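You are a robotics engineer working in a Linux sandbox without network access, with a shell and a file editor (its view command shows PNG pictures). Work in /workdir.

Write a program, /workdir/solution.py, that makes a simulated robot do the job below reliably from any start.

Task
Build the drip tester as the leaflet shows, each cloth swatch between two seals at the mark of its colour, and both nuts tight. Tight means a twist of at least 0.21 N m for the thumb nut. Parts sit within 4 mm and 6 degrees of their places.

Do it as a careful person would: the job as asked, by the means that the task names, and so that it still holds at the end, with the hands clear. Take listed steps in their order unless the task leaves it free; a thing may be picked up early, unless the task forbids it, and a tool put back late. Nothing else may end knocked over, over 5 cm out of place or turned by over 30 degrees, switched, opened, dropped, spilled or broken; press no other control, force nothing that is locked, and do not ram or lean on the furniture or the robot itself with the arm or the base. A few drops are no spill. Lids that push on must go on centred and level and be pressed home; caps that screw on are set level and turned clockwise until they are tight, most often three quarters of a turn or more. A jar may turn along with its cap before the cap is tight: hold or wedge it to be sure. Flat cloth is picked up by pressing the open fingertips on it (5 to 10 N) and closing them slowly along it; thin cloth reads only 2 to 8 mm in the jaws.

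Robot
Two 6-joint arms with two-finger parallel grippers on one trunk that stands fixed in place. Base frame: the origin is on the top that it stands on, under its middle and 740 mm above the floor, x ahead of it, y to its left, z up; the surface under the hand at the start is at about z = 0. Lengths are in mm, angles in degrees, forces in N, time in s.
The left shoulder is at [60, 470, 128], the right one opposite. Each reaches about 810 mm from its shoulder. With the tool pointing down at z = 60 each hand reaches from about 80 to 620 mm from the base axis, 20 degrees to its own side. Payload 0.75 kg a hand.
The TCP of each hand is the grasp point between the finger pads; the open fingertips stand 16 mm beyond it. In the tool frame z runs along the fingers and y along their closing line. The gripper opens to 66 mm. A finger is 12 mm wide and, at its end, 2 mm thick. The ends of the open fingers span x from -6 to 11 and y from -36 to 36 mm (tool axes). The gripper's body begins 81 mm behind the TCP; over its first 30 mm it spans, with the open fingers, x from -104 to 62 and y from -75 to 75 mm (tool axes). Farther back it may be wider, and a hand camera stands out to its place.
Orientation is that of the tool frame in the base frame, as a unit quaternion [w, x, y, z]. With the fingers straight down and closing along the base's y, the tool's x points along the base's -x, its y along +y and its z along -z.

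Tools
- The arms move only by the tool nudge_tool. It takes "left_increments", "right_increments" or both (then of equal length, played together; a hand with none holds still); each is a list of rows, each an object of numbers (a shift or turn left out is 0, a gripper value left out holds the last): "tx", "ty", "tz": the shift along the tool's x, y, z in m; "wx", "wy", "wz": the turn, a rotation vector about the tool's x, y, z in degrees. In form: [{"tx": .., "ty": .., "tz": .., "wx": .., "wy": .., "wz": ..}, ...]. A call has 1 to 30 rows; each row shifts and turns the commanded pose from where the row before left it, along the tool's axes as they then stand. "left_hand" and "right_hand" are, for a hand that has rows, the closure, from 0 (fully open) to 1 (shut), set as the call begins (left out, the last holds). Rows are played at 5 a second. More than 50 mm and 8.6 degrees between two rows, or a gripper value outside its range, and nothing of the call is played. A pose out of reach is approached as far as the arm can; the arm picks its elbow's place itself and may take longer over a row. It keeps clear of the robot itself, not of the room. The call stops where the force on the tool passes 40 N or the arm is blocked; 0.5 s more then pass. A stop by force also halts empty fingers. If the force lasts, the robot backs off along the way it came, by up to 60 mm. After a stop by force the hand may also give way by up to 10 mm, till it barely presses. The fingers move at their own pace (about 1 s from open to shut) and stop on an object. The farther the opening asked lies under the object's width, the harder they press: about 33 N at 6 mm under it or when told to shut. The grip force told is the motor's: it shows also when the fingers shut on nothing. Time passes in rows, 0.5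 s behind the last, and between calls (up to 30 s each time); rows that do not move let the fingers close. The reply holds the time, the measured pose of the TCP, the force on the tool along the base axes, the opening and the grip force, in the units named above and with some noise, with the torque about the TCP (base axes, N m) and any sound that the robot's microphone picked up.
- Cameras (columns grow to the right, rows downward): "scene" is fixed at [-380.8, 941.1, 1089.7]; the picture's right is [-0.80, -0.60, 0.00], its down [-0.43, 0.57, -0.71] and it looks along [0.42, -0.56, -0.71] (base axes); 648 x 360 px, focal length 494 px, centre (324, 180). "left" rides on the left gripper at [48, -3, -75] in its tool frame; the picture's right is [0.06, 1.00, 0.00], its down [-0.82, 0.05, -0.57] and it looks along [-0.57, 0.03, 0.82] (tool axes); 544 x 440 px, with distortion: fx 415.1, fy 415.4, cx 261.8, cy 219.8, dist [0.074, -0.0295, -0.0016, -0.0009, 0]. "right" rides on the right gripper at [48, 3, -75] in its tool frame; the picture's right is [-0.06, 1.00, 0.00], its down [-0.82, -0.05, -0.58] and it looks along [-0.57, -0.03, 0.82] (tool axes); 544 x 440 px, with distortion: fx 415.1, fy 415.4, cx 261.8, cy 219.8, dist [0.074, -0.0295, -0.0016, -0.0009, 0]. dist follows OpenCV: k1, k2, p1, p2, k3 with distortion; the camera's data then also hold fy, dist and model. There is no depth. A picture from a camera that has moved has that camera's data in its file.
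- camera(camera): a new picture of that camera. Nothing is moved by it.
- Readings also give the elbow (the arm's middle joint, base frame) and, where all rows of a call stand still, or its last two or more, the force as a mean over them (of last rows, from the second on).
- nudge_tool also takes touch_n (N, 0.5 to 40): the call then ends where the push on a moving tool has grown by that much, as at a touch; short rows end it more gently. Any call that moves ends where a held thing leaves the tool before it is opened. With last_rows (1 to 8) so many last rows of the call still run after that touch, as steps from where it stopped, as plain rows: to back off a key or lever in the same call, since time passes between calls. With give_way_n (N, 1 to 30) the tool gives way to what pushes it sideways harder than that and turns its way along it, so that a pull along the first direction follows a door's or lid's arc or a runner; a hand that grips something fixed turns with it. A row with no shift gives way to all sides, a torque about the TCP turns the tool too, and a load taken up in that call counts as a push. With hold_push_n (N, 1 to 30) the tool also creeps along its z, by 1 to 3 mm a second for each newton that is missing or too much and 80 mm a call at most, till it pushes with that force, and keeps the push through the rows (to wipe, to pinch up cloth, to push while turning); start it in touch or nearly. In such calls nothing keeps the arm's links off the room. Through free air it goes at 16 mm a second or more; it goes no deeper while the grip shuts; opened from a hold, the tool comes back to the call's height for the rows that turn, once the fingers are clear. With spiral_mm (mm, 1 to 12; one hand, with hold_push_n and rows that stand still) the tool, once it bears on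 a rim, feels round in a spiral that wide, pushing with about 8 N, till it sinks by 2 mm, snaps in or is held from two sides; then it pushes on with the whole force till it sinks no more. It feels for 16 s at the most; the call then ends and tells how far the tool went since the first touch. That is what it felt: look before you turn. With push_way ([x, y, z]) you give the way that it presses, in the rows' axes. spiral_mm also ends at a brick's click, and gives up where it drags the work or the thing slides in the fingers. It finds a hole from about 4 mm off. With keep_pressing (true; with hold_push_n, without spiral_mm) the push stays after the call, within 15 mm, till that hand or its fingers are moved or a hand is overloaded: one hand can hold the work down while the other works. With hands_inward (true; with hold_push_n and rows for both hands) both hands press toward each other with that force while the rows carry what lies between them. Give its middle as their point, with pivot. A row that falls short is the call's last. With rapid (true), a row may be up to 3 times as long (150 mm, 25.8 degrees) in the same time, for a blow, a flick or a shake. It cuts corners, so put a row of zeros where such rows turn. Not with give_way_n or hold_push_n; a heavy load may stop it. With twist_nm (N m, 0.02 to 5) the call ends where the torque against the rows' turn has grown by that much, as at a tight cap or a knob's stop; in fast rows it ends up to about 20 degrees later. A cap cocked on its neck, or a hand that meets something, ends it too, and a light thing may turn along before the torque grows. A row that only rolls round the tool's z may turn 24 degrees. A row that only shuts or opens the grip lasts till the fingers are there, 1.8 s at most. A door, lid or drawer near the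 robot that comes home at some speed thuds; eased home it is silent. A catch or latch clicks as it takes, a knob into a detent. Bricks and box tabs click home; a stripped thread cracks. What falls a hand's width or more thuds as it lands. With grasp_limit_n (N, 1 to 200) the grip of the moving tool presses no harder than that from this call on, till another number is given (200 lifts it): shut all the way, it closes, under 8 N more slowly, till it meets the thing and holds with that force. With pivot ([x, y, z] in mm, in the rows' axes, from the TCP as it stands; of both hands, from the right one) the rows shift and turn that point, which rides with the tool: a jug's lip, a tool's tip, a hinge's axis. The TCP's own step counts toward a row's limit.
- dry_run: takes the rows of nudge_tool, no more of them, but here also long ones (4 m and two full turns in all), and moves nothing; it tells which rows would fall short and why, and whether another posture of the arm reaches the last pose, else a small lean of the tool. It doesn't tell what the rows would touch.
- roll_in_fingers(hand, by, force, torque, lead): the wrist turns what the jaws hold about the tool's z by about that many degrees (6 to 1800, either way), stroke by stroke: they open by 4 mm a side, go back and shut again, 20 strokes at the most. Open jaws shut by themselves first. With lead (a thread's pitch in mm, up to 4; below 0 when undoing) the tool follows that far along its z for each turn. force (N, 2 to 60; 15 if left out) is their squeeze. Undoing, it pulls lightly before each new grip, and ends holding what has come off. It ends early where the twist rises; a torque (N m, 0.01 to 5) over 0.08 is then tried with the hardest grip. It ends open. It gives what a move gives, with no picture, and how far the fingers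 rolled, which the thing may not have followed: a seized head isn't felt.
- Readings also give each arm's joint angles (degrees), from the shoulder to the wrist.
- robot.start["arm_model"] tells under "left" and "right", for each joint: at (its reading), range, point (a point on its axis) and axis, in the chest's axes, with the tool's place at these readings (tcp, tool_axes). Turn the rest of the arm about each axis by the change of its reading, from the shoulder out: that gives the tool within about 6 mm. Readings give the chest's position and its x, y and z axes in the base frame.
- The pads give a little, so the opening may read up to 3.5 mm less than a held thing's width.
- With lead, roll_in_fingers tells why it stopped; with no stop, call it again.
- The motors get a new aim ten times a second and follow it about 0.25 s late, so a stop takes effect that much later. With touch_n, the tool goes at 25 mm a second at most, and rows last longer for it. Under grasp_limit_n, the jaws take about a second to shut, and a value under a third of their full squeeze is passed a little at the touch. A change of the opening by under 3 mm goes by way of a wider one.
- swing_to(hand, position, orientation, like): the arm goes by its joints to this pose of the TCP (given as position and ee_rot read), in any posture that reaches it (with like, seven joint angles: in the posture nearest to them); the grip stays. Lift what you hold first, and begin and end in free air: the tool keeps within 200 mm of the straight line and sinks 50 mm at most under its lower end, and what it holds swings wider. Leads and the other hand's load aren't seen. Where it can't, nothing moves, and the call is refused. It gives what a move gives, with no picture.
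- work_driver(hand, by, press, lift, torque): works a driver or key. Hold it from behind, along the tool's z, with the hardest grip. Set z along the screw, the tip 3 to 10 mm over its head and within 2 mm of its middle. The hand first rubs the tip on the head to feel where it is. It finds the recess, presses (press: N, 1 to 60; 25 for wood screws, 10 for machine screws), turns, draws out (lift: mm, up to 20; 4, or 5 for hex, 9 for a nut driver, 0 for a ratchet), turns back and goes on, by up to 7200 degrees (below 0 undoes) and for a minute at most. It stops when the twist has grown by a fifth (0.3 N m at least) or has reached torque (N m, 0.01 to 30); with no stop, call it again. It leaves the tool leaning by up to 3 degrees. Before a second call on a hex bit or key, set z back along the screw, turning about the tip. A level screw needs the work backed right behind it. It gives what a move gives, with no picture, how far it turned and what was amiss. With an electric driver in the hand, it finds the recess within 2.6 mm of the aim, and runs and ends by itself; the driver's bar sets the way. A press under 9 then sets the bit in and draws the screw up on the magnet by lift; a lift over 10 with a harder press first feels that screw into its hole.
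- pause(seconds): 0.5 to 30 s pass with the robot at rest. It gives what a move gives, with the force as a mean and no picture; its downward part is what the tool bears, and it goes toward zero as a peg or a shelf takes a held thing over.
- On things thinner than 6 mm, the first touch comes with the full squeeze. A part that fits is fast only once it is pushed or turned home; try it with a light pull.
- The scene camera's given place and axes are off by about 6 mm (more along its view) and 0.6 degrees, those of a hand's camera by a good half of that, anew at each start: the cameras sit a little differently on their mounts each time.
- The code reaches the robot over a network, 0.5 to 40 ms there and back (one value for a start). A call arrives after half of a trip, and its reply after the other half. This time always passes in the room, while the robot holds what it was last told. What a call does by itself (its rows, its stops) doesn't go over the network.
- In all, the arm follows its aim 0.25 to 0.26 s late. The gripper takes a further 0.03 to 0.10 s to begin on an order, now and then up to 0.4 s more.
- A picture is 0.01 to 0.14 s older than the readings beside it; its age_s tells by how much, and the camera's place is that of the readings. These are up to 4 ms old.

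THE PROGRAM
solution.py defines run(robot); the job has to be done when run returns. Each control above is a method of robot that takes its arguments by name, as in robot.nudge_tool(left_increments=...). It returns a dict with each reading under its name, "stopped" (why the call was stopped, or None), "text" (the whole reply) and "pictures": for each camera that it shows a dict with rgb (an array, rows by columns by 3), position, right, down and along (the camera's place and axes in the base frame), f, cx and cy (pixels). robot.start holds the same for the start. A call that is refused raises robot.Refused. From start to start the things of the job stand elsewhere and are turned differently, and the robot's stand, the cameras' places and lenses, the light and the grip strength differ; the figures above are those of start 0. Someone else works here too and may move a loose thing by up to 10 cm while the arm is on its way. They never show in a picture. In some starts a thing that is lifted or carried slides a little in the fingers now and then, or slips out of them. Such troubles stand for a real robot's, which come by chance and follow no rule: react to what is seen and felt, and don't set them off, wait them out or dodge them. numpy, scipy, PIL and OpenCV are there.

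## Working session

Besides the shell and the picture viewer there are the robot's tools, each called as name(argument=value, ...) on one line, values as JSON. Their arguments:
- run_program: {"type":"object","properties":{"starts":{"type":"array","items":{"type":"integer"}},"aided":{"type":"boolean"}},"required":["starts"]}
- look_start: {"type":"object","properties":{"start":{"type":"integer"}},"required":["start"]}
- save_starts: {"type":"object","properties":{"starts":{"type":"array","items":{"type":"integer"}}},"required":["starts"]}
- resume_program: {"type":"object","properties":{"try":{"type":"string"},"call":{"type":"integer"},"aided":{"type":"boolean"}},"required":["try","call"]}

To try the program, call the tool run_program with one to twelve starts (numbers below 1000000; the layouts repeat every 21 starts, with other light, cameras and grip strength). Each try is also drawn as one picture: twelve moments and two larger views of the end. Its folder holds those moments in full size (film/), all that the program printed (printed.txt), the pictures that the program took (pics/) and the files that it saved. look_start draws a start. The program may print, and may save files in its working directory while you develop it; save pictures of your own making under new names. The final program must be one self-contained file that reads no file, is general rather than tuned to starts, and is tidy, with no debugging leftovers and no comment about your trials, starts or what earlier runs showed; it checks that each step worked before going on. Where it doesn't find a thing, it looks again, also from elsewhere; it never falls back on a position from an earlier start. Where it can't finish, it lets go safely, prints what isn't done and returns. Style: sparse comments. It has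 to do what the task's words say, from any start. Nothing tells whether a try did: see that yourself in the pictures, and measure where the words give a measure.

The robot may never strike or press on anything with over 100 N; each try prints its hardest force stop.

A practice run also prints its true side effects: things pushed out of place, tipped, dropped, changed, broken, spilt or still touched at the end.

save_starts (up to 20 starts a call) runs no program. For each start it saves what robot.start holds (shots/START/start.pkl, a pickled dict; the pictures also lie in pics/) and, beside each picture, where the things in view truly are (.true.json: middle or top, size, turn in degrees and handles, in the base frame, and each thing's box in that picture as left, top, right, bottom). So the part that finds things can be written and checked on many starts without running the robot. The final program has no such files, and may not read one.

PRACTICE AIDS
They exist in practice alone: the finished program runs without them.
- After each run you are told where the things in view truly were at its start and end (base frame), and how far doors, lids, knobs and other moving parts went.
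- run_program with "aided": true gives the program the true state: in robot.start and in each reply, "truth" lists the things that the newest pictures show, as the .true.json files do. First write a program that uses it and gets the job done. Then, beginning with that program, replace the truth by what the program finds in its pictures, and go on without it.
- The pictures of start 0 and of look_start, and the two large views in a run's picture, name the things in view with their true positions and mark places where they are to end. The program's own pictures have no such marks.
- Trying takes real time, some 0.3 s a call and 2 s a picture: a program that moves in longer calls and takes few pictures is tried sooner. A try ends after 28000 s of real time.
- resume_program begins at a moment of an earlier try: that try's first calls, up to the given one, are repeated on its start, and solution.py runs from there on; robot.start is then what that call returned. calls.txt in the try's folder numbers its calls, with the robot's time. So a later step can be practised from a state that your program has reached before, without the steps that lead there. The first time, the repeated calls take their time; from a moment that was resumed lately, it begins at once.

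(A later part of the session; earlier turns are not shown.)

```bash
cd /workdir; cat src/f_arm.py src/g_plan.py
```

```text
# --------------------------------------------------------------------- arm

class Trouble(Exception):
    """A step did not work."""


class Defeat(Exception):
    """The job can't be finished."""


class Arm(Hand):
    """Moves a hand to true poses in spite of the give and the friction in its joints.

    A joint comes to rest short of its aim by its sag and its play; both are learnt from move to move.
    """

    SAG = np.array([0, 0.17, 0.2, 0, 0, 0])
    PLAY = np.array([0.3, 0.55, 0.5, 0.12, 0.12, 0.25])
    DRIFT = np.array([[0.04, 0.3, 0.35, 0.03, 0.1, 0.03], [0.05, 0.08, 0.08, 0.02, 0.02, 0.03]]).T
    SCATTER = np.array([0.08, 0.09, 0.09, 0.2, 0.2, 0.25])

    def __init__(self, robot, belief, name):
        super().__init__(belief, name)
        self.robot, self.stopped, self.verdicts, self.span = robot, None, {}, 0
        self.lag, self.lag_cov = np.c_[np.zeros(6), self.PLAY], np.zeros((6, 2, 2))
        self.doubt_lag(1.5)
        self.read(robot.start)
        self.forget_aim()

    def read(self, reply):
        w, x, y, z = reply[f"{self.name}_ee_rot"]
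        q = inverse(self.name, frame(reply[f"{self.name}_position"], Rotation.from_quat([x, y, z, w]).as_matrix()))
        told = np.delete(reply[f"{self.name}_joint angles"], 2)
        self.q = q if q is not None and np.abs(q - told).max() < 1 else told
        self.width, self.force = reply[f"{self.name}_grip_width"], np.array(reply[f"{self.name}_force"])
        self.stopped = reply.get("stopped") or ("out of reach" if "out of reach" in reply.get("text", "") else None)

    def aim_for(self, q, way=0):
        return q - self.SAG * gravity(self.name, q) + self.lag[:, 0] + way * self.lag[:, 1]

    def doubt_lag(self, share):
        self.lag_cov += (share * self.DRIFT[..., None])**2 * np.eye(2)

    def learn_lag(self, way, scatter):
        rates = np.c_[np.ones(6), way] * np.abs(way)[:, None]
        shared = np.einsum("jab,jb->ja", self.lag_cov, rates)
        gain = shared / ((shared * rates).sum(1) + scatter**2)[:, None]
        self.lag = self.lag + gain * np.clip(self.aim - self.aim_for(self.q, way), -0.8, 0.8)[:, None]
        self.lag[:, 1] = np.clip(self.lag[:, 1], 0.3 * self.PLAY, 1.8 * self.PLAY)
        self.lag_cov = self.lag_cov - gain[:, :, None] * shared[:, None]

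    def forget_aim(self):
        self.aim, self.aim_known = self.aim_for(self.q), False

    def renew_aim(self):
        """After a stop the robot's own aim is unknown; a swing to where the hand is sets it."""
        aim = self.aim_for(self.q)
        pose = forward(self.name, aim)
        x, y, z, w = Rotation.from_matrix(pose[:3, :3]).as_quat()
        try:
            self.read(self.robot.swing_to(hand=self.name, position=pose[:3, 3].tolist(), orientation=[w, x, y, z],
                                          like=np.insert(aim, 2, 0).tolist()))
        except self.robot.Refused:
            return
        self.aim, self.aim_known = aim, not self.stopped

    def rows(self, steps):
        return {f"{self.name}_increments": [dict(zip(("tx", "ty", "tz", "wx", "wy", "wz"), step.tolist()))
                                            for step in steps * np.repeat([1e-3, 1], 3)]}

    def steps_through(self, aims):
        poses = [forward(self.name, q) for q in [self.aim, *aims]]
        return np.array([step_between(a, b) for a, b in zip(poses, poses[1:])])

    def allowed(self, pose):
        """Whether the robot lets the hand come this close to its own body."""
        inward = min((SHOULDER[self.name] - pose[:3, 3]) * [1, 1, 0], -pose[:3, 3] * [1, 1, 0], key=norm)
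        if norm(inward) > 225:
            return True
        key = (*(pose[:3, 3] / 6).round(), *(pose[:3, :3].ravel() * 12).round())
        if key not in self.verdicts:
            low = self.joints_for(shifted(pose, 4 * inward / norm(inward) - 2 * UP))
            if low is None:
                return False
            aims = [*np.linspace(self.aim, low - [0, 10, 0, 0, 0, 0], 5)[1:], self.aim_for(low)]
            self.verdicts[key] = self.robot.dry_run(**self.rows(self.steps_through(aims)))["text"]
        return "other arm" in self.verdicts[key] or not any(f"(row {row}" in self.verdicts[key] for row in (4, 5))

    def send(self, steps, **options):
        for first in range(0, len(steps), 30):
            try:
                self.read(self.robot.nudge_tool(**self.rows(steps[first:first + 30]), **options))
            except self.robot.Refused as refusal:
                self.stopped = str(refusal)
            if self.stopped:
                return self.forget_aim()

    def steer(self, aims, **options):
        steps, self.aim = self.steps_through(aims), aims[-1]
        self.send(steps, **options)
        if np.abs(self.aim - self.q).max() > 6:
            self.forget_aim()
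        if self.held and not self.grips(self.span):
            raise Trouble(f"the {self.held.kind.name} slipped out of the fingers")
        if self.stopped:
            raise Trouble(f"the {self.name} arm was stopped: {self.stopped}")

    def follow(self, path, stride=45.0, touching=False, **options):
        """Goes through these joint readings, and eases into the last."""

        def between(start, end):
            poses = [forward(self.name, q) for q in np.linspace(start, end, 5)]
            steps = np.array([step_between(a, b) for a, b in zip(poses, poses[1:])])
            count = 4 * max(norm(steps[:, :3], axis=1).max() / stride, norm(steps[:, 3:], axis=1).max() / 7.8)
            return list(np.linspace(start, end, int(count) + 2)[1:])

        aims, at, way, before = [self.aim], self.q, np.zeros(6), self.q
        for goal in path:
            moving = np.abs(goal - at) > 0.04
            way = np.where(moving, np.sign(goal - at), way)
            start, end = (np.where(moving, self.aim_for(q, way), aims[-1]) for q in (at, goal))
            if len(aims) == 1 and np.abs(start - self.aim)[:3].max() > 0.3:
                aims += between(self.aim, start)
            aims += between(aims[-1], end)
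            at = goal
        if norm(aims[-1] - aims[-2]) > 1.5:
            aims[-1:] = [aims[-2] + share * (aims[-1] - aims[-2]) for share in (0.6, 0.9, 1)]
        self.steer(aims[1:], **options)
        self.doubt_lag(0.1 + min(norm(at - before) / 40, 1))
        if self.aim_known and not touching:
            self.learn_lag(way, self.SCATTER * (1 + stride / 30 + 2 * ~moving))

    def straight(self, pose, stride=12.0, touching=False):
        start = self.pose
        count = int(norm(pose[:3, 3] - start[:3, 3]) / 30) + 1
        path = [self.joints_for(stepped(start, k / count * step_between(start, pose))) for k in range(1, count + 1)]
        if any(goal is None for goal in path):
            raise Trouble("out of reach")
        self.follow(path, stride, touching)

    def roll(self, to, rate, width, **options):
        """Sets the jaws, then turns the last joint; tells whether the twist ended the turn."""
        by = SIDE[self.name] * (to - self.aim[5])
        count = int(abs(by) / rate) + 1
        self.aim = np.r_[self.aim[:5], to]
        self.send(np.outer([0] * 3 + [by / count] * count, np.eye(6)[5]), **self.closure(width), **options)
        if self.stopped and "torque" not in self.stopped:
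            raise Trouble(f"the {self.name} arm was stopped: {self.stopped}")
        return bool(self.stopped)

    def relax(self):
        """Stops pressing on whatever the hand touches."""
        self.steer([self.aim_for(self.q)])

    def miss(self, pose, point):
        """How far a point of the tool must still shift, and the tool turn, in base axes."""
        now = self.pose
        return np.r_[apply(pose, point) - apply(now, point), rotvec(pose[:3, :3] @ now[:3, :3].T)]

    def settle(self, pose, point, tolerances, tries=3):
        for _ in range(tries):
            if norm(self.miss(pose, point) / tolerances) < 1:
                break
            self.straight(pose, stride=5)

    def closure(self, width):
        return {f"{self.name}_hand": float(np.clip(1 - width / (OPEN + 0.6), 0, 1) * (width < OPEN))}

    def jaws(self, width):
        self.send(np.zeros((1, 6)), **self.closure(width))
        self.doubt_lag(0.5)

    def grips(self, width):
        return -min(5, 0.45 * width) < self.width - width < 2.5

    @property
    def load(self):
        """The kind of the held thing and its pose in the tool frame, or None."""
        return self.held and (self.held.kind, inv(self.pose) @ self.held.pose)

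    def picture(self):
        return View(self.robot.camera(camera=self.name)["pictures"][self.name], self)

# ---------------------------------------------------------------- planning

def box(x, y, z):
    return np.array(list(itertools.product(x, y, z)), float)


FINGER_CORNERS = np.vstack([box((-4, 10), (0, 3), [16]), box((-16, 21), (0, 20), [-25]), box((-24, 30), (0, 24), (-55, -78))])
BODY_CORNERS = [box((-28, 30), (-76, 76), (-125, -78)), box((20, 66), (-14, 14), (-94, -68)),
                box((-106, -28), (-24, 24), (-148, -100)), box((-36, 36), (-36, 36), (-235, -125))]
FINGER_PLANES, BODY_PLANES = hull(FINGER_CORNERS), [hull(corners) for corners in BODY_CORNERS]
PAD = np.array([2.0, 0, 10])
HOVER, LIFT = 30.0, 25.0


def opening_for(width):
    return min(width + 12, OPEN)


def grasp(kind, hold, tilt, poses):
    """A thing's pose in the tool frame when it is held at this tilt, with the fingertips clear of what it rests on."""
    relative = frame(PAD * [kind is not NUT, 1, 1]) @ inv(hold @ tool_pose((0, 0, 0), 0, tilt))
    for pose in poses:
        up = rot_y(-np.copysign(tipping(pose), tilt)) @ UP
        gap = (apply(inv(relative), [[-6, 0, 16], [10, 0, 16]]) @ up).min() - (kind.shape.points @ up).min()
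        relative = relative @ frame(min(0, gap - 1.2) * up)
    return relative


def grasps(kind, start, seat):
    """Ways to hold a thing from its pose `start` to a seat: a penalty, its pose in the tool frame, the width held."""
    if seat.support and seat.support.kind is not BLOCK:
        yield from ((rank, grasp(kind, kind.holds[0][0], tilt, [start]), kind.width) for rank, tilt in enumerate(kind.tilts))
        return
    ends = [start, seat.pose]
    leans = {tilt: max(abs(abs(tilt) - tipping(pose)) for pose in ends) for tilt in range(-175, 180, 5)}
    tilts = sorted((abs(lean - 8) / 12 + (tilt < 0), tilt) for tilt, lean in leans.items()
                   if lean < 62 and (tilt % 10 == 0 or min(leans.values()) > 30))
    for rank, (hold, width) in enumerate(kind.holds):
        if tipping(hold) < 45:
            yield from ((penalty + (5 + rank / 2) * bool(rank), grasp(kind, hold, tilt, ends), width) for penalty, tilt in tilts)
        else:
            yield 6, grasp(kind, hold, 0, []), width


def backed(pose, by):
    return pose @ frame(-by * UP)


def overlap(kind, relative):
    """How far the tool must back off for the fingertips to be clear of the thing."""
    between = kind.round | (np.abs(kind.shape.points[:, 0] - apply(inv(relative), PAD)[0]) < 30)
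    return 16 - apply(relative, kind.shape.points[between])[:, 2].min()


def shadow_gap(kind, pose, points):
    """The least gap between a thing and these points, as seen from above."""
    sides = ConvexHull(apply(pose, kind.shape.points)[:, :2]).equations
    points = points[norm(points[:, :2] - pose[:2, 3], axis=1) < 260]
    return (sides[:, :2] @ points[:, :2].T + sides[:, 2:]).max(0).min(initial=200)


class Room:
    """Points on everything that a hand has to keep clear of."""

    def __init__(self, world, without=()):
        things = [thing for thing in world.things if thing not in without and not isinstance(thing.parent, Hand)]
        clouds = {thing: apply(thing.pose, thing.kind.shape.cloud) for thing in things}
        self.cloud = np.vstack([*clouds.values(), *(apply(pose, shape.cloud) for shape, pose in FIXTURES)])
        self.loose = np.vstack([np.zeros((0, 3)), *(clouds[t] for t in things if t.kind.width and not t.parent and not t.lost)])
        self.failed, self.turns = world.failed, {}

    def bad_record(self, pose):
        """How often a step has failed with the hand in much this pose."""
        return sum(norm(step_between(pose, other) / np.repeat([25, 14], 3)) < 1 for other in self.failed)

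    def clearance(self, arm, pose, q, width, load=None):
        """The least gap to the fingers, the rest of the arm or a load, given as (kind, pose in the tool frame)."""
        tips = apply(pose, np.vstack([FINGER_CORNERS + [0, width / 2, 0], FINGER_CORNERS * [1, -1, 1] - [0, width / 2, 0]]))
        lowest = tips[:, 2].min()
        local = (self.cloud - pose[:3, 3]) @ pose[:3, :3]
        near = norm(local + 90 * UP, axis=1) < 260
        gaps = [lowest + 30 * (lowest > 0), apply(pose, np.vstack(BODY_CORNERS))[:, 2].min() - 7]
        if near.any():
            gaps += [outside(planes, local[near]).min() - 5 for planes in BODY_PLANES]
            beside = local[near & (self.cloud[:, 2] > lowest - 0.6 - 30 * (load is not None))]
            if len(beside):
                gaps.append(outside(FINGER_PLANES, np.c_[beside[:, 0], np.abs(beside[:, 1]) - width / 2, beside[:, 2]]).min())
            if load:
                gaps += [outside(load[0].planes, apply(inv(load[1]), local[near])).min(),
                         apply(pose @ load[1], load[0].shape.points)[:, 2].min()]
        elbow, wrist = chain(arm.name, q)[2][2:4]
        high = self.cloud[(self.cloud[:, 2] > 100) & (norm(self.cloud[:, :2] - SHOULDER[arm.name][:2], axis=1) > 110)]
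        shares = np.clip((high - elbow) @ (wrist - elbow) / FOREARM**2, 0, 1)
        return min(*gaps, norm(high - elbow - np.outer(shares, wrist - elbow), axis=1).min() - 45)

    def admits(self, arm, pose, gap, width):
        q = arm.joints_for(pose)
        return strain(q) is not None and self.clearance(arm, pose, q, width, arm.load) > gap

    def covers(self, kind, pose):
        """Whether something loose lies on, or reaches over, a thing at this pose."""
        above = self.loose[:, 2] > apply(pose, kind.shape.points)[:, 2].max() + 2
        return shadow_gap(kind, pose, self.loose[above]) < (1 if kind.height < 10 else -4)

    def way_out(self, arm):
        """The poses by which a hand takes up what it grips: straight up or, from under something, first aside."""

        def gap(poses):
            joints = [arm.joints_for(pose) for pose in poses]
            return min(-99 if q is None else self.clearance(arm, pose, q, arm.width, arm.load) for pose, q in zip(poses, joints))

        def lifts(aside):
            return [shifted(arm.pose, share * aside + rise * UP) for share, rise in ((0.5, 3), (1, 6), (1, LIFT), (1, 50))]

        ways = [lifts(rot_z(angle) @ [45, 0, 0]) for angle in range(0, 360, 30)]
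        plain = lifts(np.zeros(3))[2:]
        aside = max(ways, key=lambda way: gap(way) + gap(way[1:]) / 10) if gap(plain) < -2 else None
        return aside[1:3] if aside and gap(aside[1:]) > 0 else plain[:1]

    def gap_around(self, kind, pose, above=-1.0):
        return shadow_gap(kind, pose, self.cloud[self.cloud[:, 2] > above])


def strain(q):
    """How awkward a posture is; None if it can't be had with room to spare."""
    if q is None or q[2] < 32 or np.any(q < JOINT_MIN + 8) or np.any(q > JOINT_MAX - 6) or q[4] < 12:
        return None
    return max(0, 55 - q[2]) / 15 + (q[3] / 60)**2 + (q[5] / 130)**2 + max(0, 30 - q[4]) / 15


def best_turn(arm, room, kind, relative, pose, rise, width):
    """The cheapest way (cost, turn about the thing's axis) for the hand to hold a thing at `pose`.

    The hand has to back off from there, and to lift the thing by `rise`.
    """
    key = (arm, rise, width, *relative.round(2).ravel(), *pose.round(2).ravel())
    if key in room.turns:
        return room.turns[key]
    ways, away = [], overlap(kind, relative) + HOVER
    for turn in np.arange(0, 360, 15 if kind.round else 180) + heading(pose[2]) * kind.round * (tipping(pose) > 5):
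        tool = pose @ frame(rotation=rot_z(turn)) @ inv(relative)
        if abs(tool[2, 1]) > (0.3 if tipping(pose) > 60 else 0.65) or tool[2, 2] > 0.05:
            continue
        poses = [tool, shifted(tool, rise * UP), backed(tool, away), shifted(tool, rise / 2 * UP), backed(tool, away / 2)]
        joints = [arm.joints_for(p) for p in poses[:3]]
        strains = [strain(q) for q in joints]
        if None not in strains:
            cost = max(strains) + 10 * abs(tool[2, 1]) + 1.5 * room.bad_record(tool)
            ways.append((cost, turn, poses, joints + joints[:2]))
    best = (np.inf, None)
    for cost, turn, poses, joints in sorted(ways, key=lambda way: way[0]):
        if cost >= best[0]:
            break
        gap = np.inf
        for p, q in zip(poses, joints):
            gap = min(gap, room.clearance(arm, p, q, width))
            if gap < 0.8:
                break
        else:
            cost += max(0, 12 / (gap + 1) - 1)
            if cost < best[0] and arm.allowed(poses[0]) and arm.allowed(poses[2]):
                best = (cost, turn)
    room.turns[key] = best
    return best


def seat_turn(arm, room, seat):
    return best_turn(arm, room, *arm.load, seat.pose, seat.depth + LIFT, arm.span + 5)


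def fouls_gripper(kind, relative, width):
    points = apply(relative, kind.shape.cloud)
    return (min(outside(planes, points).min() for planes in BODY_PLANES) < 5
            or outside(FINGER_PLANES, np.c_[points[:, 0], np.abs(points[:, 1]) - width / 2, points[:, 2]]).min() < -1.5)


Transfer = collections.namedtuple("Transfer", "cost arm relative turn width", defaults=(np.inf, None, None, None, None))


def cheapest(ways):
    return min(ways, key=lambda way: way[0])


def best_transfer(arms, room, kind, start, seat):
    """The cheapest way to take a thing from the pose `start` to a seat in one go."""
    best = Transfer()
    for penalty, relative, width in () if room.covers(kind, start) else grasps(kind, start, seat):
        for arm in arms if penalty < best.cost and not fouls_gripper(kind, relative, width) else ():
            cost, turn = best_turn(arm, room, kind, relative, start, LIFT, opening_for(width))
            if cost + penalty < best.cost:
                cost += penalty + best_turn(arm, room, kind, relative, seat.pose, seat.depth + LIFT, width + 5)[0]
                best = cheapest([best, Transfer(cost, arm, relative, turn, width)])
    return best


def pushes(arms, world, thing):
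    """Strokes (cost, arm, first pose, shift) by which the shut fingers would push a thing toward more room."""
    kind, room, whole = thing.kind, Room(world, [thing]), Room(world)
    points = apply(thing.pose, kind.shape.cloud)
    for angle, far in itertools.product(range(0, 360, 20), (45, 80)):
        way, across = rot_z(angle).T[:2]
        stages = [shifted(thing.pose, share * far * way) for share in (0, 0.25, 0.5, 0.75, 1)]
        gaps = [room.gap_around(kind, pose, above=points[:, 2].min() + 4) for pose in stages]
        if min(gaps) < min(gaps[0], 3) - 4 or not world.on_table(points + far * way, 15):
            continue
        gain = np.clip(room.gap_around(kind, stages[-1]), -20, 30) + min(gaps[-1], 30)
        sideways = (points - thing.centre) @ across
        for aside, arm, turn, tilt in itertools.product((0, -0.6, 0.6), arms, (0, -45, 45, -90, 90), (0, 25)):
            lane = points[np.abs(sideways - aside * sideways.max()) < 9]
            if not len(lane):
                continue
            tips = np.r_[lane[np.argmin(lane @ way), :2], lane[:, 2].min() + 4]
            touch = backed(tool_pose(tips, heading(tips - SHOULDER[arm.name]) + turn, tilt), 16)
            q = arm.joints_for(touch)
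            starts = (shifted(touch, -back * way) for back in (8, 14, 20, 28) if strain(q) is not None)
            start = next((pose for pose in starts if whole.clearance(arm, pose, q, 0) > 2.5), None)
            if start is not None:
                shift = touch[:3, 3] - start[:3, 3] + far * way
                poses = [shifted(start, by) for by in (0 * UP, 30 * UP, 70 * UP, shift / 3, shift * 2 / 3, shift, shift + 40 * UP)]
                if all(room.admits(arm, pose, 1.5, 0) for pose in poses):
                    yield strain(q) + 4 * abs(aside) + tilt / 25 - gain / 5 + 2 * room.bad_record(start), arm, start, shift


def route(arm, room, goal):
    """Joint readings that lead to `goal` over everything: up, across and down."""
    load, ends = arm.load, (arm.q, goal)
    far = norm(arm.pose_at(goal)[:2, 3] - arm.pose[:2, 3]) > 90
    hang = arm.pose[2, 3] - apply(arm.held.pose, load[0].shape.points)[:, 2].min() if load else 16

    def gap(q):
        return room.clearance(arm, arm.pose_at(q), q, arm.width, load)

    def slack(a, b, margin, floor):
        """0 or more where the way from a to b keeps the margin, -1 where it nearly touches; gives up at `floor`."""
        least = np.inf
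        for q in np.linspace(a, b, int(np.abs(b - a) @ [9, 9, 7, 3, 3, 2] / 25) + 2):
            least = min(least, (gap(q) - margin) / max(margin - 3, 6))
            if least <= floor:
                break
        return least

    margins = [min(22, gap(q) - 3) for q in ends]

    @functools.cache
    def raised(end, height, pull, swing):
        """A posture above one of the ends, and the slack of the way between the two."""
        pose = arm.pose_at(ends[end])
        outward = (pose[:3, 3] - SHOULDER[arm.name]) * [1, 1, 0]
        shares = np.linspace(min(pull, 1 - 230 / norm(outward)), 0.6, 12)
        found = (arm.joints_for(shifted(pose, max(0, height - pose[2, 3]) * UP - share * outward)) for share in shares)
        q = next((q for q in found if strain(q) is not None), ends[end]) + swing * np.eye(6)[0]
        return q, slack(ends[end], q, margins[end], -1)

    detours = list(itertools.product((0, 0.2, 0.4), (0, -10, 10)))
    ways = sorted(itertools.product(150 * far + hang + np.arange(0, 250, 50), detours, detours),
                  key=lambda way: way[0] + sum(500 * pull + 20 * abs(swing) for pull, swing in way[1:]))
    best, path = -1, None
    for height, first, last in ways:
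        (up, leaving), (over, arriving) = raised(0, height, *first), raised(1, height, *last)
        if min(leaving, arriving) > best:
            least = min(leaving, arriving, slack(up, over, 22 if far else max(*margins, 8), best))
            if least > best:
                best, path = least + 0.1, [up, over, goal]
            if best >= 0:
                break
    if path is None:
        raise Trouble("no free way")
    return path
```

```bash
cd /workdir; sed -n 1,300p src/h_job.py
```

```text
# --------------------------------------------------------------------- job

SURVEY = [(400, 82), (400, 58), (400, 34), (400, 10), (400, -14), (150, -20), (150, 25), (150, 70)]
STROKE, TWIST, THREAD = 163.0, 0.26, 8.0
PATIENCE = 20


class Seat:
    """Where a thing belongs on its support, or on the table. It is guided over the last `depth` mm."""

    def __init__(self, kind, under, place, depth=0.0, play=2.0):
        self.kind, self.under, self.place, self.depth, self.play = kind, under, place, depth, play
        self.thing, self.done, self.guides = None, False, ()

    @property
    def support(self):
        return self.under.thing if isinstance(self.under, Seat) else self.under

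    @property
    def pose(self):
        pose = self.support.pose @ self.place if self.support else self.place
        if self.guides:
            a, b = (apply(inv(pose) @ seat.thing.pose, seat.kind.height * UP) * [1, 1, 0] for seat in self.guides)
            pose = pose @ frame((a + b) / 2, rot_z(heading(b - a)))
        return pose

    def holds(self, thing):
        relative = inv(self.pose) @ thing.pose
        return (norm(relative[:2, 3]) < 3.5 and tipping(relative) < 7
                and -5 < relative[2, 3] < 4 + THREAD * (self.kind is NUT))

    def take(self, thing):
        """From now on the thing is believed to sit here; a nut has yet to be screwed down."""
        lying = tipping(self.place) > 1
        turn = 0.3 * (lying or not self.kind.round)
        if not self.support:
            anchor = frame(self.place[:3, 3] * [1, 1, 0])
            thing.put(None, anchor, inv(anchor) @ self.place, [2, 2, 0, 0, 0, 6 * turn])
        elif self.kind is NUT:
            thing.put(self.support, shifted(self.place, THREAD * UP), frame(), [0.4, 0.4, 3, 0.3, 0.3, 0])
        else:
            thing.put(self.support, self.place, frame(), np.array([0.7, 0.7, 0.3, 0.5, 0.5, turn]) * self.play)
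        self.thing, self.done, thing.askew, thing.views = thing, self.kind is not NUT, False, []


def quarter_turns(pose):
    return round(tipping(pose) / 90)


def seats_at(kind, point, quarters):
    """Seats on the table for a thing that stands, lies on its side, or stands on its head."""
    yaws = [heading(shoulder - point) + flip for shoulder in SHOULDER.values() for flip in (0, 180)] if quarters == 1 else [0]
    return [Seat(kind, None, frame(point * [1, 1, 0], rot_z(yaw)) @ kind.resting(90 * quarters)) for yaw in yaws]


def seats_on(under, kinds, x, z, entry, play):
    return [Seat(kind, under, frame([end * x, 0, z]), entry - z, play) for kind, end in zip(kinds, ENDS)]


def leaflet_steps(base):
    lower = seats_on(base, [LOWER], 0, FLOOR + 50, ROD_TOP, 1.7)
    upper = seats_on(base, [UPPER], 0, FLOOR + 84.5, ROD_TOP, 1.6)
    tubes = seats_on(upper[0], [TUBE] * 2, STATION, 10, 28, 1.3)
    yoke = seats_on(upper[0], [YOKE], 0, 120, 130, 1.0)
    yoke[0].guides = tubes
    return [seats_on(base, [SLEEVE] * 2, ROD, FLOOR, ROD_TOP, 1.3),
            seats_on(base, [CUP] * 2, STATION, FLOOR + 1, FLOOR + 5, 2.0),
            lower,
            seats_on(lower[0], [SEAL] * 2, STATION, 10, 29.7, 0.7),
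            seats_on(lower[0], [BLUE_HOOP, ORANGE_HOOP], STATION, 18, 29.7, 0.7),
            seats_on(lower[0], [SEAL] * 2, STATION, 26, 29.7, 0.7),
            upper,
            seats_on(base, [NUT] * 2, ROD, FLOOR + 95, ROD_TOP, 1.0),
            tubes,
            yoke,
            seats_on(yoke[0], [FUNNEL] * 2, STATION, 1.5, 17, 2.0)]


class Job:
    def __init__(self, robot):
        self.world, self.steps = World(), None
        self.arms = [Arm(robot, self.world.belief, name) for name in SIDE]
        self.working, self.view, self.slipped = None, None, None
        self.shunted, self.baffled = collections.Counter(), False

    # Moving and looking

    def rest_pose(self, arm, radius=300, inward=0, tilt=0):
        azimuth = SIDE[arm.name] * inward
        return tool_pose(SHOULDER[arm.name] * [1, 1, 0] + rot_z(azimuth) @ [radius, 0, 260], azimuth, tilt)

    def look(self, arm):
        self.view = arm.picture()
        self.world.see(self.view)

    def travel(self, arm, pose, opening=OPEN):
        if self.working not in (arm, None):
            self.park()
        self.working = arm
        goal = arm.joints_for(pose)
        if goal is None:
            raise Trouble("out of reach")
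        if not arm.aim_known:
            arm.renew_aim()
        arm.follow(route(arm, Room(self.world), goal), **({} if arm.held else arm.closure(opening)))

    def park(self):
        if self.working:
            self.travel(self.working, self.rest_pose(self.working))
        self.working = None
        for arm in self.arms:
            arm.verdicts = {key: text for key, text in arm.verdicts.items() if "other arm" not in text}

    def survey(self):
        views = []
        for arm in self.arms:
            arm.renew_aim()
            arm.follow([inverse(arm.name, self.rest_pose(arm))])
        for arm in self.arms:
            taken = []
            for radius, inward in SURVEY:
                arm.follow([inverse(arm.name, self.rest_pose(arm, radius, inward, -13))])
                taken.append(arm.picture())
            arm.follow([inverse(arm.name, self.rest_pose(arm))])
            self.world.calibrate(arm, taken)
            views += taken
        postures = [arm.q for arm in self.arms]
        self.world.survey(views)
        for arm, q in zip(self.arms, postures):
            arm.q = q

    def examine(self, point, tried):
        """Looks down on a point, from a pose unlike those already tried."""
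        ways = []
        for arm, tilt, turn, height in itertools.product(self.arms, (0, -20, 20, 40), (0, -40, 40, -80, 80), (220, 290)):
            rotation = tool_pose(point, heading(point - SHOULDER[arm.name]) + turn, tilt)[:3, :3]
            sight = rotation @ [-0.42, 0, 0.9]
            pose = frame(point + sight * (height - 0.5 * point[2]) / sight[2], rotation)
            cost = strain(arm.joints_for(pose))
            if cost is not None and all(norm(pose[:3, 3] - other[:3, 3]) > 60 for other in tried):
                cost += abs(tilt) / 20 + abs(turn) / 40 + height / 100 + (arm is not self.working) + 4 * bool(arm.held)
                ways.append((cost + 5 * self.world.hiding(apply(pose, MOUNT[arm.name][:3, 3]), point), arm, pose))
        room = Room(self.world)
        for _, arm, pose in sorted(ways, key=lambda way: way[0]):
            if room.admits(arm, pose, 30, arm.width) and arm.allowed(pose):
                tried.append(pose)
                try:
                    self.travel(arm, pose)
                except Trouble:
                    return self.recover()
                return self.look(arm)

    def search(self, kinds, rounds):
        """Looks round where things of these kinds were last seen, then so many times all over the table."""
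        gone = [thing for kind in kinds for thing in self.world.all_of(kind) if thing.lost]
        places = [thing.pose[:3, 3] * [1, 1, 0] for thing in gone]
        points = [place + rot_z(turn) @ [far, 0, 0] for far, turn in
                  [(0, 0), (90, 0), (90, 120), (90, 240), (0, 0), (140, 60), (140, 180), (140, 300)] for place in places]
        grid = [np.array([x, y, 0.0]) for x in (60, 250, 440, 620) for y in range(-600, 601, 200)]
        points += sorted(grid, key=lambda point: min([norm(point - place) for place in places] or [point[1]])) * rounds
        tried = []
        for point in [*points, None]:
            for thing in self.world.things:
                for _ in range(3):
                    if thing.kind in kinds and thing.doubtful:
                        self.examine(thing.centre, tried)
            if point is None or not set(kinds) & set(self.world.missing()):
                break
            for thing in gone:
                thing.askew = thing.askew or thing.lost and len(tried) > 3 and thing.kind.width > 0
            self.examine(point, tried)

    def peek(self, arm, hover, thing, tried):
        """Looks past what the hand holds at the thing under it."""
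        room, ways = Room(self.world), []
        for back, aside in itertools.product((0, 60, 120), (-70, 0, 70)):
            pose = shifted(hover, rot_z(heading(hover[:3, 0])) @ [back, aside, 5])
            if (back, aside) not in tried and room.admits(arm, pose, 15, arm.width) and arm.allowed(pose):
                insight = self.world.insight(self.view, arm.joints_for(pose), thing)
                ways.append((np.hypot(back, aside) / 10 - min(insight, 40), back, aside, pose))
        if ways:
            _, back, aside, pose = cheapest(ways)
            tried.append((back, aside))
            self.travel(arm, pose)
            self.look(arm)

    # Handling

    def pick(self, thing, transfer):
        arm, kind, thing.views = transfer.arm, thing.kind, []
        clear = overlap(kind, transfer.relative)

        def target(back):
            return backed(thing.pose @ frame(rotation=rot_z(transfer.turn)) @ inv(transfer.relative), back)

        planned = target(0)
        self.world.failed.append(planned)
        for move, back in ((lambda pose: self.travel(arm, pose, opening_for(transfer.width)), HOVER), (arm.straight, 8)):
            move(target(clear + back))
            self.look(arm)
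            if thing.lost or norm(step_between(planned, target(0)) / np.repeat([18, 12], 3)) > 1:
                self.world.failed.pop()
                raise Trouble(f"the {kind.name} is not where it was")
        arm.straight(target(clear + 2), stride=5)
        arm.settle(target(clear + 2), PAD, [1.8, 1.8, 4, 2, 2, 2])
        arm.straight(target(0), stride=8)
        arm.settle(target(0), PAD, [2, 2, 1.5, 2, 2, 2], tries=2)
        if norm(arm.miss(target(0), PAD)[:3]) > 6:
            raise Trouble(f"the fingers don't get to the {kind.name}")
        relative = inv(arm.pose) @ thing.pose
        arm.jaws(0)
        if not arm.grips(transfer.width):
            raise Trouble(f"the fingers missed the {kind.name}")
        self.world.failed.pop()
        relative[1, 3] -= apply(relative @ inv(transfer.relative), PAD)[1]
        thing.put(arm, frame(PAD), frame(-PAD) @ relative, np.multiply([1, 0.3, 1, 1, 2, 1], 1 + thing.askew))
        arm.held, arm.span = thing, transfer.width
        for pose in Room(self.world).way_out(arm):
            arm.straight(pose)

    def place(self, arm, seat):
        thing, kind, support = arm.held, arm.held.kind, seat.support
        turn = seat_turn(arm, Room(self.world), seat)[1]
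        if turn is None:
            raise Trouble(f"no way to set the {kind.name} down")
        start, offset, peeks = seat.pose, np.zeros(3), [(0, 0)]

        def target(rise):
            return shifted(seat.pose @ frame(rotation=rot_z(turn)), rise * UP + offset) @ inv(thing.pose) @ arm.pose

        def check():
            if support and (support.root.lost or norm(seat.pose[:3, 3] - start[:3, 3]) > 20):
                raise Trouble(f"the {support.root.kind.name} is not where it was")

        self.travel(arm, target(seat.depth + LIFT))
        self.look(arm)
        check()
        hidden = support and ((support.root.agreement or 0) < 0.7 or self.world.insight(self.view, arm.q, support.root) < 6)
        across = 1.1 if support else 3
        tolerances = [across, across, 4, 1.5, 1.5, 8 if kind.round else across / (kind.high[0] * DEG)]
        entered = max(seat.depth - 8, -3)
        for attempt in range(7):
            if support and (attempt in (2, 5) or hidden and not attempt):
                arm.straight(target(seat.depth + LIFT))
                self.peek(arm, target(seat.depth + LIFT), support.root, peeks)
                check()
                self.travel(arm, target(seat.depth + LIFT))
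            arm.straight(target(seat.depth + 11))
            self.look(arm)
            check()
            offset = rot_z(90 * attempt) @ [max(seat.play, 1.3) * (attempt > 2), 0, 0]
            arm.straight(target(seat.depth + 4), stride=5)
            arm.settle(target(seat.depth + 4), arm.load[1][:3, 3], tolerances)
            log("  homed", arm.miss(target(seat.depth + 4), arm.load[1][:3, 3]).round(2))
            arm.straight(target(entered), stride=4, touching=True)
            log("  rise", apply(inv(seat.pose), thing.pose[:3, 3]), entered)
            if thing.pose[2, 3] - seat.pose[2, 3] < (max(entered + 5, 2.3) if support else 6):
                break
        else:
            self.world.failed.append(target(0))
            arm.straight(target(seat.depth + LIFT))
            raise Trouble(f"the {kind.name} does not go in")
        offset = np.zeros(3)
        if entered > -3 and kind is not NUT:
            arm.straight(target(-3), stride=10, touching=True)
            log("  deep", apply(inv(seat.pose), thing.pose[:3, 3]))
        self.release(arm, seat)

    def release(self, arm, seat):
        thing, clear = arm.held, overlap(*arm.load)
        arm.relax()
        arm.jaws(arm.span + 6)
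        arm.held = None
        seat.take(thing)
        if seat.support and thing.kind is NUT:
            return self.screw_down(arm, seat)
        arm.straight(backed(arm.pose, clear + HOVER))
        self.look(arm)

    def confirm(self, seat):
        """Checks by sight that a thing sits in its seat; if it doesn't, the seat is open again."""
        thing, tried = seat.thing, []
        for looks_left in (2, 1, 0):
            gone = thing.agreement is not None and thing.agreement < 0.3
            if not gone and seat.holds(thing):
                return
            if looks_left:
                self.examine(seat.pose[:3, 3], tried)
        thing.set_loose(lost=gone)
        seat.thing, seat.done = None, False
        raise Trouble(f"the {seat.kind.name} does not sit in its place")

    def screw_down(self, arm, seat):
        """Runs a nut down its rod in long strokes, then turns it slowly till it is tight."""
        opening, ahead = opening_for(NUT.width), SIDE[arm.name]

        def over(tips, yaw=None, x=0.0):
            yaw = heading(-arm.pose[:3, 0]) if yaw is None else yaw
            return tool_pose(apply(seat.pose, (16 + tips) * UP), yaw) @ frame([-x, 0, 0])
```

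```bash
cd /workdir; sed -n 300,600p src/h_job.py; cat dev/harness.py; cat dev/build.py dev/wrapper.py
```

```text
            return tool_pose(apply(seat.pose, (16 + tips) * UP), yaw) @ frame([-x, 0, 0])

        def come_down(yaw, x):
            arm.jaws(opening)
            arm.straight(shifted(arm.pose, 20 * UP))
            self.travel(arm, over(28, yaw, x), opening)
            self.look(arm)
            for tips, stride in ((17, 12), (4.5, 5)):
                arm.straight(over(tips, yaw, x), stride)
                arm.settle(over(tips, yaw, x), PAD, [1.5, 1.5, 1.5 + tips / 8, 1.5, 1.5, 9])

        outward = heading(seat.pose[:3, 3] - SHOULDER[arm.name])
        arm.jaws(opening)
        for _ in range(14):
            arm.roll(-ahead * STROKE, 23.5, opening)
            arm.settle(over(5.5), PAD, [1.8, 1.8, 2.5, 1.5, 1.5, 9])
            seated = arm.roll(ahead * STROKE, 23.5, 0, twist_nm=0.15)
            log("  stroke", seated, arm.q[5], arm.width, apply(inv(arm.pose), seat.pose[:3, 3]))
            if seated:
                break
            if not arm.grips(NUT.width):
                come_down(outward, 0)
        seat.thing.put(seat.support, seat.place, frame(), [0.4, 0.4, 2, 0.3, 0.3, 0])
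        for twist in np.linspace(TWIST, 0.22, 4):
            come_down(outward + 30, 2.5)
            tight = arm.roll(arm.aim[5] + ahead * 60, 3, 0, twist_nm=twist, pivot=[2.5, 0, 0]) and arm.grips(NUT.width)
            log("  tight", tight, twist, arm.q[5], arm.width, apply(inv(arm.pose), seat.pose[:3, 3]))
            if tight:
                break
        arm.jaws(opening)
        arm.straight(shifted(arm.pose, 35 * UP))
        self.look(arm)
        if not tight:
            raise Trouble("the nut is not tight")
        seat.done = True

    def push(self, thing):
        """Pushes a thing that can't be gripped out of its corner; tells whether there was a way to."""
        for _, arm, start, shift in sorted(pushes(self.arms, self.world, thing), key=lambda way: way[0]):
            if arm.allowed(start) and arm.allowed(shifted(start, shift)):
                break
        else:
            return False
        self.world.failed.append(start)
        planned = thing.centre
        self.travel(arm, shifted(start, 70 * UP))
        self.look(arm)
        if thing.lost or norm(thing.centre - planned) > 12:
            return True
        start = shifted(start, thing.centre - planned)
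        arm.jaws(0)
        arm.straight(shifted(start, 30 * UP))
        arm.settle(shifted(start, 30 * UP), PAD, [2, 2, 2, 2, 2, 2])
        arm.straight(start, stride=6)
        thing.anchor = shifted(thing.anchor, shift)
        thing.set_loose(lost=True)
        self.slipped = thing
        arm.straight(shifted(start, shift), stride=6, touching=True)
        arm.straight(shifted(arm.pose, 40 * UP - 10 * shift / norm(shift)))
        return True

    def recover(self):
        """Finds out whether the hand still holds its thing, and gets it clear."""
        arm = self.working
        if arm is None:
            return
        if arm.held and not arm.grips(arm.span):
            arm.held.set_loose(lost=True)
            self.slipped, arm.held = arm.held, None
        if not arm.held:
            arm.jaws(arm.width + 10)
        if Room(self.world).clearance(arm, arm.pose, arm.q, arm.width, arm.load) < 15:
            for pose in [backed(arm.pose, 45)] * (not arm.held) + [shifted(arm.pose, 30 * UP), backed(arm.pose, 20)]:
                with contextlib.suppress(Trouble):
                    return arm.straight(pose)

    # Choosing

    def loose(self, kind):
        return [thing for thing in self.world.all_of(kind)
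                if not thing.root.lost and thing.parent in (None, *self.world.all_of(BLOCK))]

    def spots(self, thing, room, badness, count=5):
        """Free places to set a thing down, the best first."""
        kind, base = thing.kind, self.world.all_of(BASE)[0]
        turned = rot_z(0 if kind.round else heading(base.pose[:3, 0]))
        ranked = []
        for point in sorted((np.array([x, y, 0.0]) for x in range(60, 620, 20) for y in range(-600, 601, 20)), key=badness):
            place = frame(point, turned)
            gap = room.gap_around(kind, place) if self.world.on_table(apply(place, kind.shape.cloud), 30) else 0
            if gap > 12:
                ranked.append((badness(point) + 3 * max(0, 45 - gap), place))
            if len(ranked) == 20 * count:
                break
        places = []
        for _, place in sorted(ranked, key=lambda pair: pair[0]):
            if len(places) < count and all(norm(place[:3, 3] - other[:3, 3]) > 35 for other in places):
                places.append(place)
        holes = [seat for block in self.loose(BLOCK) for seat in seats_on(block, [FUNNEL] * 2, STATION, 10.5, 26, 2.0)
                 if kind is FUNNEL and thing.parent is not block and room.gap_around(kind, seat.pose, above=30) > 5]
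        tipped = [seat for quarters in range(1, quarter_turns(thing.pose) * kind.round + 1) for place in places[:4]
                  for seat in seats_at(kind, place[:3, 3], quarters) if room.gap_around(kind, seat.pose) > 12]
        return holes + [Seat(kind, None, place) for place in places] + tipped

    def spots_near(self, thing, room, count=5):
        here = thing.pose[:3, 3]
        return self.spots(thing, room, lambda p: abs(norm(p - here) - 130) / 3
                          + abs(min(norm(p - shoulder) for shoulder in SHOULDER.values()) - 400) / 2, count)

    def ways_to(self, thing, seat, room):
        """Moves (cost, thing, transfer, seat) that take a thing to its seat or to a place on the way."""
        kind, tipped = thing.kind, tipping(thing.pose) > 30
        way = functools.partial(best_transfer, self.arms, room, kind)
        transfer = way(thing.pose, seat)
        yield transfer.cost, thing, transfer, seat
        spots = self.spots(thing, room, lambda p: max(norm(p - s) for s in SHOULDER.values()) + max(0, 170 - norm(p)))
        spots += self.spots_near(thing, room) if tipped else []
        for quarters in range(3):
            least = np.inf
            for spot in spots:
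                transfer = way(thing.pose, spot) if quarter_turns(spot.pose) == quarters else Transfer()
                if transfer.arm and quarters:
                    onward = 3 + 2 * quarters + min(way(spot.pose, after).cost
                                                    for after in seats_at(kind, spot.pose[:3, 3], quarters - 1)) / 3
                elif transfer.arm:
                    onward = min(way(spot.pose, seat).cost, 5 if tipped else np.inf) + 3 * (kind is FUNNEL and not spot.support)
                else:
                    continue
                least = min(least, transfer.cost + onward)
                yield 4 + transfer.cost / 2 + onward, thing, transfer, spot
            if least < 16:
                break

    def choose_top(self, thing, seat):
        """Either end of a lying thing with like ends will do for its top; takes the handier one."""
        offsets, costs = [thing.offset, thing.offset @ frame(thing.kind.height * UP, rot_y(180))], []
        for thing.offset in offsets:
            costs.append(cheapest(self.ways_to(thing, seat, Room(self.world, [thing])))[0])
        thing.offset = offsets[np.argmin(costs)]

    def next_move(self, seats):
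        """The thing to take, how, and where to: its seat, a place on the way, or out of another's way."""
        base = self.world.all_of(BASE)[0]
        options = [(thing, seat) for seat in seats for thing in self.loose(seat.kind)]
        options = [(thing, seat) for thing, seat in options if shadow_gap(BASE, base.pose, thing.pose[None, :3, 3]) < 10] or options
        for thing, seat in dict(options).items():
            if thing.kind in REVERSIBLE and tipping(thing.pose) > 60:
                self.choose_top(thing, seat)
        ways = [self.ways_to(thing, seat, Room(self.world, [thing])) for thing, seat in options]
        best = cheapest([next(way) for way in ways])
        if best[0] > 9:
            best = cheapest([best, *itertools.chain(*ways)])
        if best[0] < 16:
            return best[1:]
        hindrances = []
        for (thing, seat), kind in itertools.product(options, KINDS):
            for other in self.loose(kind) if kind.width else ():
                gap = min(shadow_gap(thing.kind, pose, apply(other.pose, kind.shape.cloud)) for pose in (thing.pose, seat.pose))
                if other is not thing and gap < 30 + kind.height / 2 and self.shunted[other] < 2:
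                    cost = cheapest(self.ways_to(thing, seat, Room(self.world, [thing, other])))[0]
                    hindrances.append((min(cost, 40) + gap / 20, other))
        for cost, other in sorted(hindrances, key=lambda pair: pair[0]):
            room = Room(self.world, [other])
            for spot in self.spots_near(other, room) if cost + 5 < best[0] else ():
                transfer = best_transfer(self.arms, room, other.kind, other.pose, spot)
                if transfer.arm:
                    self.shunted[other] += 1
                    return other, transfer, spot
        if best[0] < np.inf:
            return best[1:]
        self.dislodge([other for cost, other in hindrances if cost < 16] + list(dict(options)))
        raise Trouble(f"the {seats[0].kind.name} can't be got at")

    def dislodge(self, things):
        """Takes a better look at things that can't be got at or, if that was done last time, pushes one."""
        self.baffled = not self.baffled
        if self.baffled or not any(self.push(thing) for thing in things):
            tried = []
            for thing in 2 * things:
                self.examine(thing.centre, tried)

    def put_down(self, arm, seats):
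        """Takes what a hand holds to one of the seats, or else to a free place."""
        room = Room(self.world)
        own = [seat for seat in seats if seat.kind is arm.held.kind and not seat.thing]
        cost, seat = cheapest([(np.inf, None)] + [(seat_turn(arm, room, seat)[0], seat) for seat in own])
        if cost == np.inf:
            spots = self.spots_near(arm.held, room, 25)
            cost, seat = cheapest([(seat_turn(arm, room, spot)[0] + k / 4, spot) for k, spot in enumerate(spots)])
        self.place(arm, seat)

    def find(self, kind):
        self.search([kind], rounds=0 if self.loose(kind) else 2)
        if not self.loose(kind):
            raise Defeat(f"no {kind.name} is to be found")

    def review(self, step):
        """After a fall, finds what has fallen and checks that it has upset nothing."""
        kind, self.slipped = self.slipped.kind, None
        self.search([kind], rounds=0)
        below = [] if any(seat.thing for seat in step) else self.steps[self.steps.index(step) - 1]
        for seat in below + step:
            if seat.done and seat.kind is not NUT:
                self.examine(seat.pose[:3, 3], [])
                self.confirm(seat)

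    def advance(self, step, afresh):
        """Makes one move toward filling the seats of a step."""
        self.find(BASE)
        seats = self.world.seats = [seat for seat in step if not seat.done]
        if self.slipped:
            return self.review(step)
        for arm in self.arms:
            if arm.held:
                return self.put_down(arm, [] if afresh else seats)
        for seat in seats:
            if seat.thing:
                return self.screw_down(min(self.arms, key=lambda arm: norm(seat.pose[:3, 3] - SHOULDER[arm.name])), seat)
        for kind in dict.fromkeys(seat.kind for seat in seats):
            self.find(kind)
        for seat in seats:
            for thing in filter(seat.holds, self.loose(seat.kind)):
                return seat.take(thing)
        thing, transfer, seat = self.next_move(seats)
        self.pick(thing, transfer)
        self.place(transfer.arm, seat)

    def build(self):
        if not self.steps:
            self.survey()
            self.search([kind for kind in KINDS if kind is not BLOCK], rounds=1)
            self.find(BASE)
            self.steps = leaflet_steps(self.loose(BASE)[0])
        moves, troubles = collections.Counter(), collections.defaultdict(list)
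        while undone := [number for number, step in enumerate(self.steps) if not all(seat.done for seat in step)]:
            number, step = undone[0], self.steps[undone[0]]
            moves[number] += 1
            if moves[number] > PATIENCE:
                raise Defeat("; ".join(dict.fromkeys(troubles[number])) or "too many moves")
            try:
                self.advance(step, afresh=len(troubles[number]) % 2 == 0)
                for seat in step:
                    if seat.done and seat.kind is not NUT:
                        self.confirm(seat)
            except Trouble as trouble:
                troubles[number].append(str(trouble))
                self.recover()

    def withdraw(self):
        """Sets down whatever is held, and takes the hands out of the way."""
        for _ in range(4):
            try:
                for arm in self.arms:
                    if arm.held:
                        self.put_down(arm, [])
                return self.park()
            except Trouble:
                self.recover()


def run(robot):
    job = Job(robot)
    try:
        job.build()
    except (Defeat, Trouble) as reason:
        undone = [seat.kind.name for step in job.steps or () for seat in step if not seat.done]
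        print(f"Not finished: {reason}. Still to be built in: {', '.join(undone) or 'all parts'}.")
    job.withdraw()
"""dev wrapper: logging, overlays, checkpoints. config in /workdir/dev/cfg.json"""
import json,os,io,traceback,functools,random
import lib
from lib import *
from rec import Rec
KN={k.name:k for k in KINDS}
import zlib
def thaw(d,z):
    v=object.__new__(View); v.__dict__.update(d); im,v.suits=pickle.loads(zlib.decompress(z)); v.image=im.astype(np.float32); return v
class P(pickle.Pickler):
    def persistent_id(s,o):
        if isinstance(o,Kind): return o.name
        if isinstance(o,Rec): return 'robot'
    def reducer_override(s,o):
        if isinstance(o,View) and isinstance(o.arm,types.SimpleNamespace):
            return (thaw,(dict(o.__dict__,image=None,suits=None),zlib.compress(pickle.dumps((o.image.astype(np.float16),o.suits)),1)))
        if isinstance(o,View):
            d=dict(o.__dict__,image=None,suits=None); return (object.__new__,(View,),d)
        return NotImplemented
class U(pickle.Unpickler):
    robot=None
    def persistent_load(s,i): return s.robot if i=='robot' else KN[i]
def restore(f,robot=None):
    u=U(open(f,'rb')); u.robot=robot; return u.load()
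def run(robot):
    cfg=json.load(open('/workdir/dev/cfg.json')); cv2.setNumThreads(1)
    if cfg.get('groups'):
        import fcntl
        with open('/workdir/tmp/counter','a+') as f:
            fcntl.flock(f,fcntl.LOCK_EX); f.seek(0); k=len(f.read()); f.write('x')
        cfg.update(cfg['groups'][k%len(cfg['groups'])]); print('group',k%len(cfg['groups']),end=' ')
    R=Rec(robot); out=open('trace.txt','w'); t0=time.time(); os.makedirs('ov',exist_ok=True); os.makedirs('ck',exist_ok=True)
    R.deadline=t0+cfg.get('limit',2400)
    if cfg.get('resume'):
        job=restore(cfg['resume'],R); R.n=job._n
        for a in job.arms: a.read(robot.start) if a.name+'_position' in robot.start else 0
    else: job=Job(R)
    def log(*a): print('%4d'%(R.n-1),*a,file=out,flush=True)
    lib.log=log
    def wrap_(cls,name,after=None,before=None):
        f=getattr(cls,name)
        @functools.wraps(f)
        def g(s,*a,**k):
            if before: before(s,*a,**k)
            r=f(s,*a,**k)
            if after: after(r,s,*a,**k)
            return r
        setattr(cls,name,g)
    def ck(s,*a):
        s._n=R.n; P(open('ck/%04d.pkl'%(R.n-1),'wb')).dump(s)
    def nm(r,s,seats):
        t,tr,seat=r; log('MOVE t=%.0f real=%.0f'%(R.clock,time.time()-t0),t.kind.name,t.pose[:3,3].round(),'tip %.0f'%tipping(t.pose),tr.arm.name,'cost %.1f tilt %.0f turn %d'%(tr.cost,angle_between(tr.relative[:3,2],-UP),tr.turn),'w%.0f'%tr.width*(tr.width!=t.kind.width),'->',seat.support.kind.name if seat.support else 'table',seat.place[:3,3])
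        if cfg.get('stop') and seat.support and t.kind.name==cfg['stop']: raise SystemExit
    wrap_(Job,'next_move',nm); wrap_(Job,'advance',None,lambda s,*a,**k:ck(s))
    def seen(r,w,v,*a):
        if not w.surveyed: return
        h=v.arm.held
        log('  look',' '.join('%s:%.2f%s'%(t.kind.name[:4],t.agreement,'?'*t.lost) for t in w.things if t.agreement is not None and (t.parent or t.agreement<.6 or t.kind is BASE or norm(t.pose[:3,3]-v.arm.pose[:3,3])<110)),('held '+str(w.belief.x[h.slot])) if h else '','B',*[b.pose[:2,3].round(1) for b in w.all_of(BASE)])
        cv2.imwrite('ov/%04d.jpg'%(R.n-1),overlay(w,v),[cv2.IMWRITE_JPEG_QUALITY,88])
    def pre(w,v,*a):
        if w.surveyed and (cfg.get('keep') or w.missing()): P(open('ck/see%04d.pkl'%(R.n-1),'wb')).dump((w,v.arm))
    wrap_(World,'see',seen,pre)
    def ad(r,w,v,kind,*a):
        if r and w.surveyed: log('  FOUND',kind.name,[(t.pose[:3,3].round(),'tip %.0f'%tipping(t.pose),'%.2f'%t.agreement,len(t.views)) for t in w.all_of(kind) if t.agreement is not None and not t.parent and (t.views or kind.count==1)])
    wrap_(World,'adopt',ad)
    def fol(r,a,path,*x,**k):
        if job.steps is None: return
        g=a.pose_at(path[-1]); log('  %s to'%a.name[0],g[:3,3].round(1),'miss',a.miss(g,PAD).round(1),'F',a.force.round())
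    wrap_(Arm,'follow',fol)
    wrap_(Arm,'jaws',lambda r,a,w,**k:log('  jaws',w,'->',a.width,a.stopped or ''))
    for n in ('pick','place','release','park','recover','examine','screw_down','put_down','peek','review','push'):
        wrap_(Job,n,None,lambda s,*a,n=n,**k:log(' '+n))
    wrap_(Job,'release',lambda r,s,arm,seat,*a:log('  SEATED',seat.thing and step_between(seat.pose,seat.thing.pose).round(1),seat.thing and seat.thing.agreement))
    ti=Trouble.__init__
    nt=[0]; nd=[0]
    def tinit(s,*a):
        log('TROUBLE',*a); Exception.__init__(s,*a); nt[0]+=1
        if nt[0]>cfg.get('troubles',10)+nd[0]: raise SystemExit
    Trouble.__init__=tinit
    # practice drops: open the jaws during a carry
    drops=cfg.get('drops',{}); rng=random.Random(str(robot.start.get('left_position'))+str(cfg.get('seed',0))); armed=[0]; had=collections.Counter()
    def picked(r,s,thing,tr):
        n=thing.kind.name; armed[0]=had[n]<cfg.get('each',1) and rng.random()<drops.get(n,drops.get('all',0))
    wrap_(Job,'pick',picked)
    send=Arm.send
    def send2(a,steps,**o):
        if not(armed[0] and a.held and len(steps)>6): return send(a,steps,**o)
        armed[0]=0; nd[0]+=1; had[a.held.kind.name]+=1; k=rng.randint(1,min(len(steps)-2,15)); send(a,steps[:k])
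        if a.stopped: return
        send(a,steps[k:k+5],**a.closure(a.span+7)); a.jaws(0); log('DROP',a.held.kind.name,k,len(steps),a.held.pose[:3,3].round()); a.forget_aim(); a.stopped='dropped'
    Arm.send=send2
    try:
        if cfg.get('exec'): exec(open(cfg['exec']).read(),dict(globals(),job=job,robot=R,log=log,t0=t0))
        else:
            try: job.build()
            except (Defeat,Trouble) as e: log('DEFEAT',e); print('defeat',str(e)[:100])
            job.withdraw()
    except SystemExit: log('exit')
    except Exception:
        log('CRASH',traceback.format_exc()); print(traceback.format_exc()[-300:])
    ck(job); log('END t=%.0f real=%.0f'%(R.clock,time.time()-t0)); print('real %.0f'%(time.time()-t0),'troubles',nt[0],'drops',nd[0],'open',[x.kind.name for st in job.steps or [] for x in st if not x.done][:2])
import glob,re,sys
s=''.join(open(f).read() for f in sorted(glob.glob('/workdir/src/*.py')))
s=re.sub(r'(?m)^ *log\(.*\n','',s)
s=re.sub(r'\n+(# -{10,} )',r'\n\n\n\1',s)
open(sys.argv[1] if len(sys.argv)>1 else '/workdir/solution.py','w').write(s)
import sys; sys.path.insert(0,'/workdir/dev')
from harness import run
```

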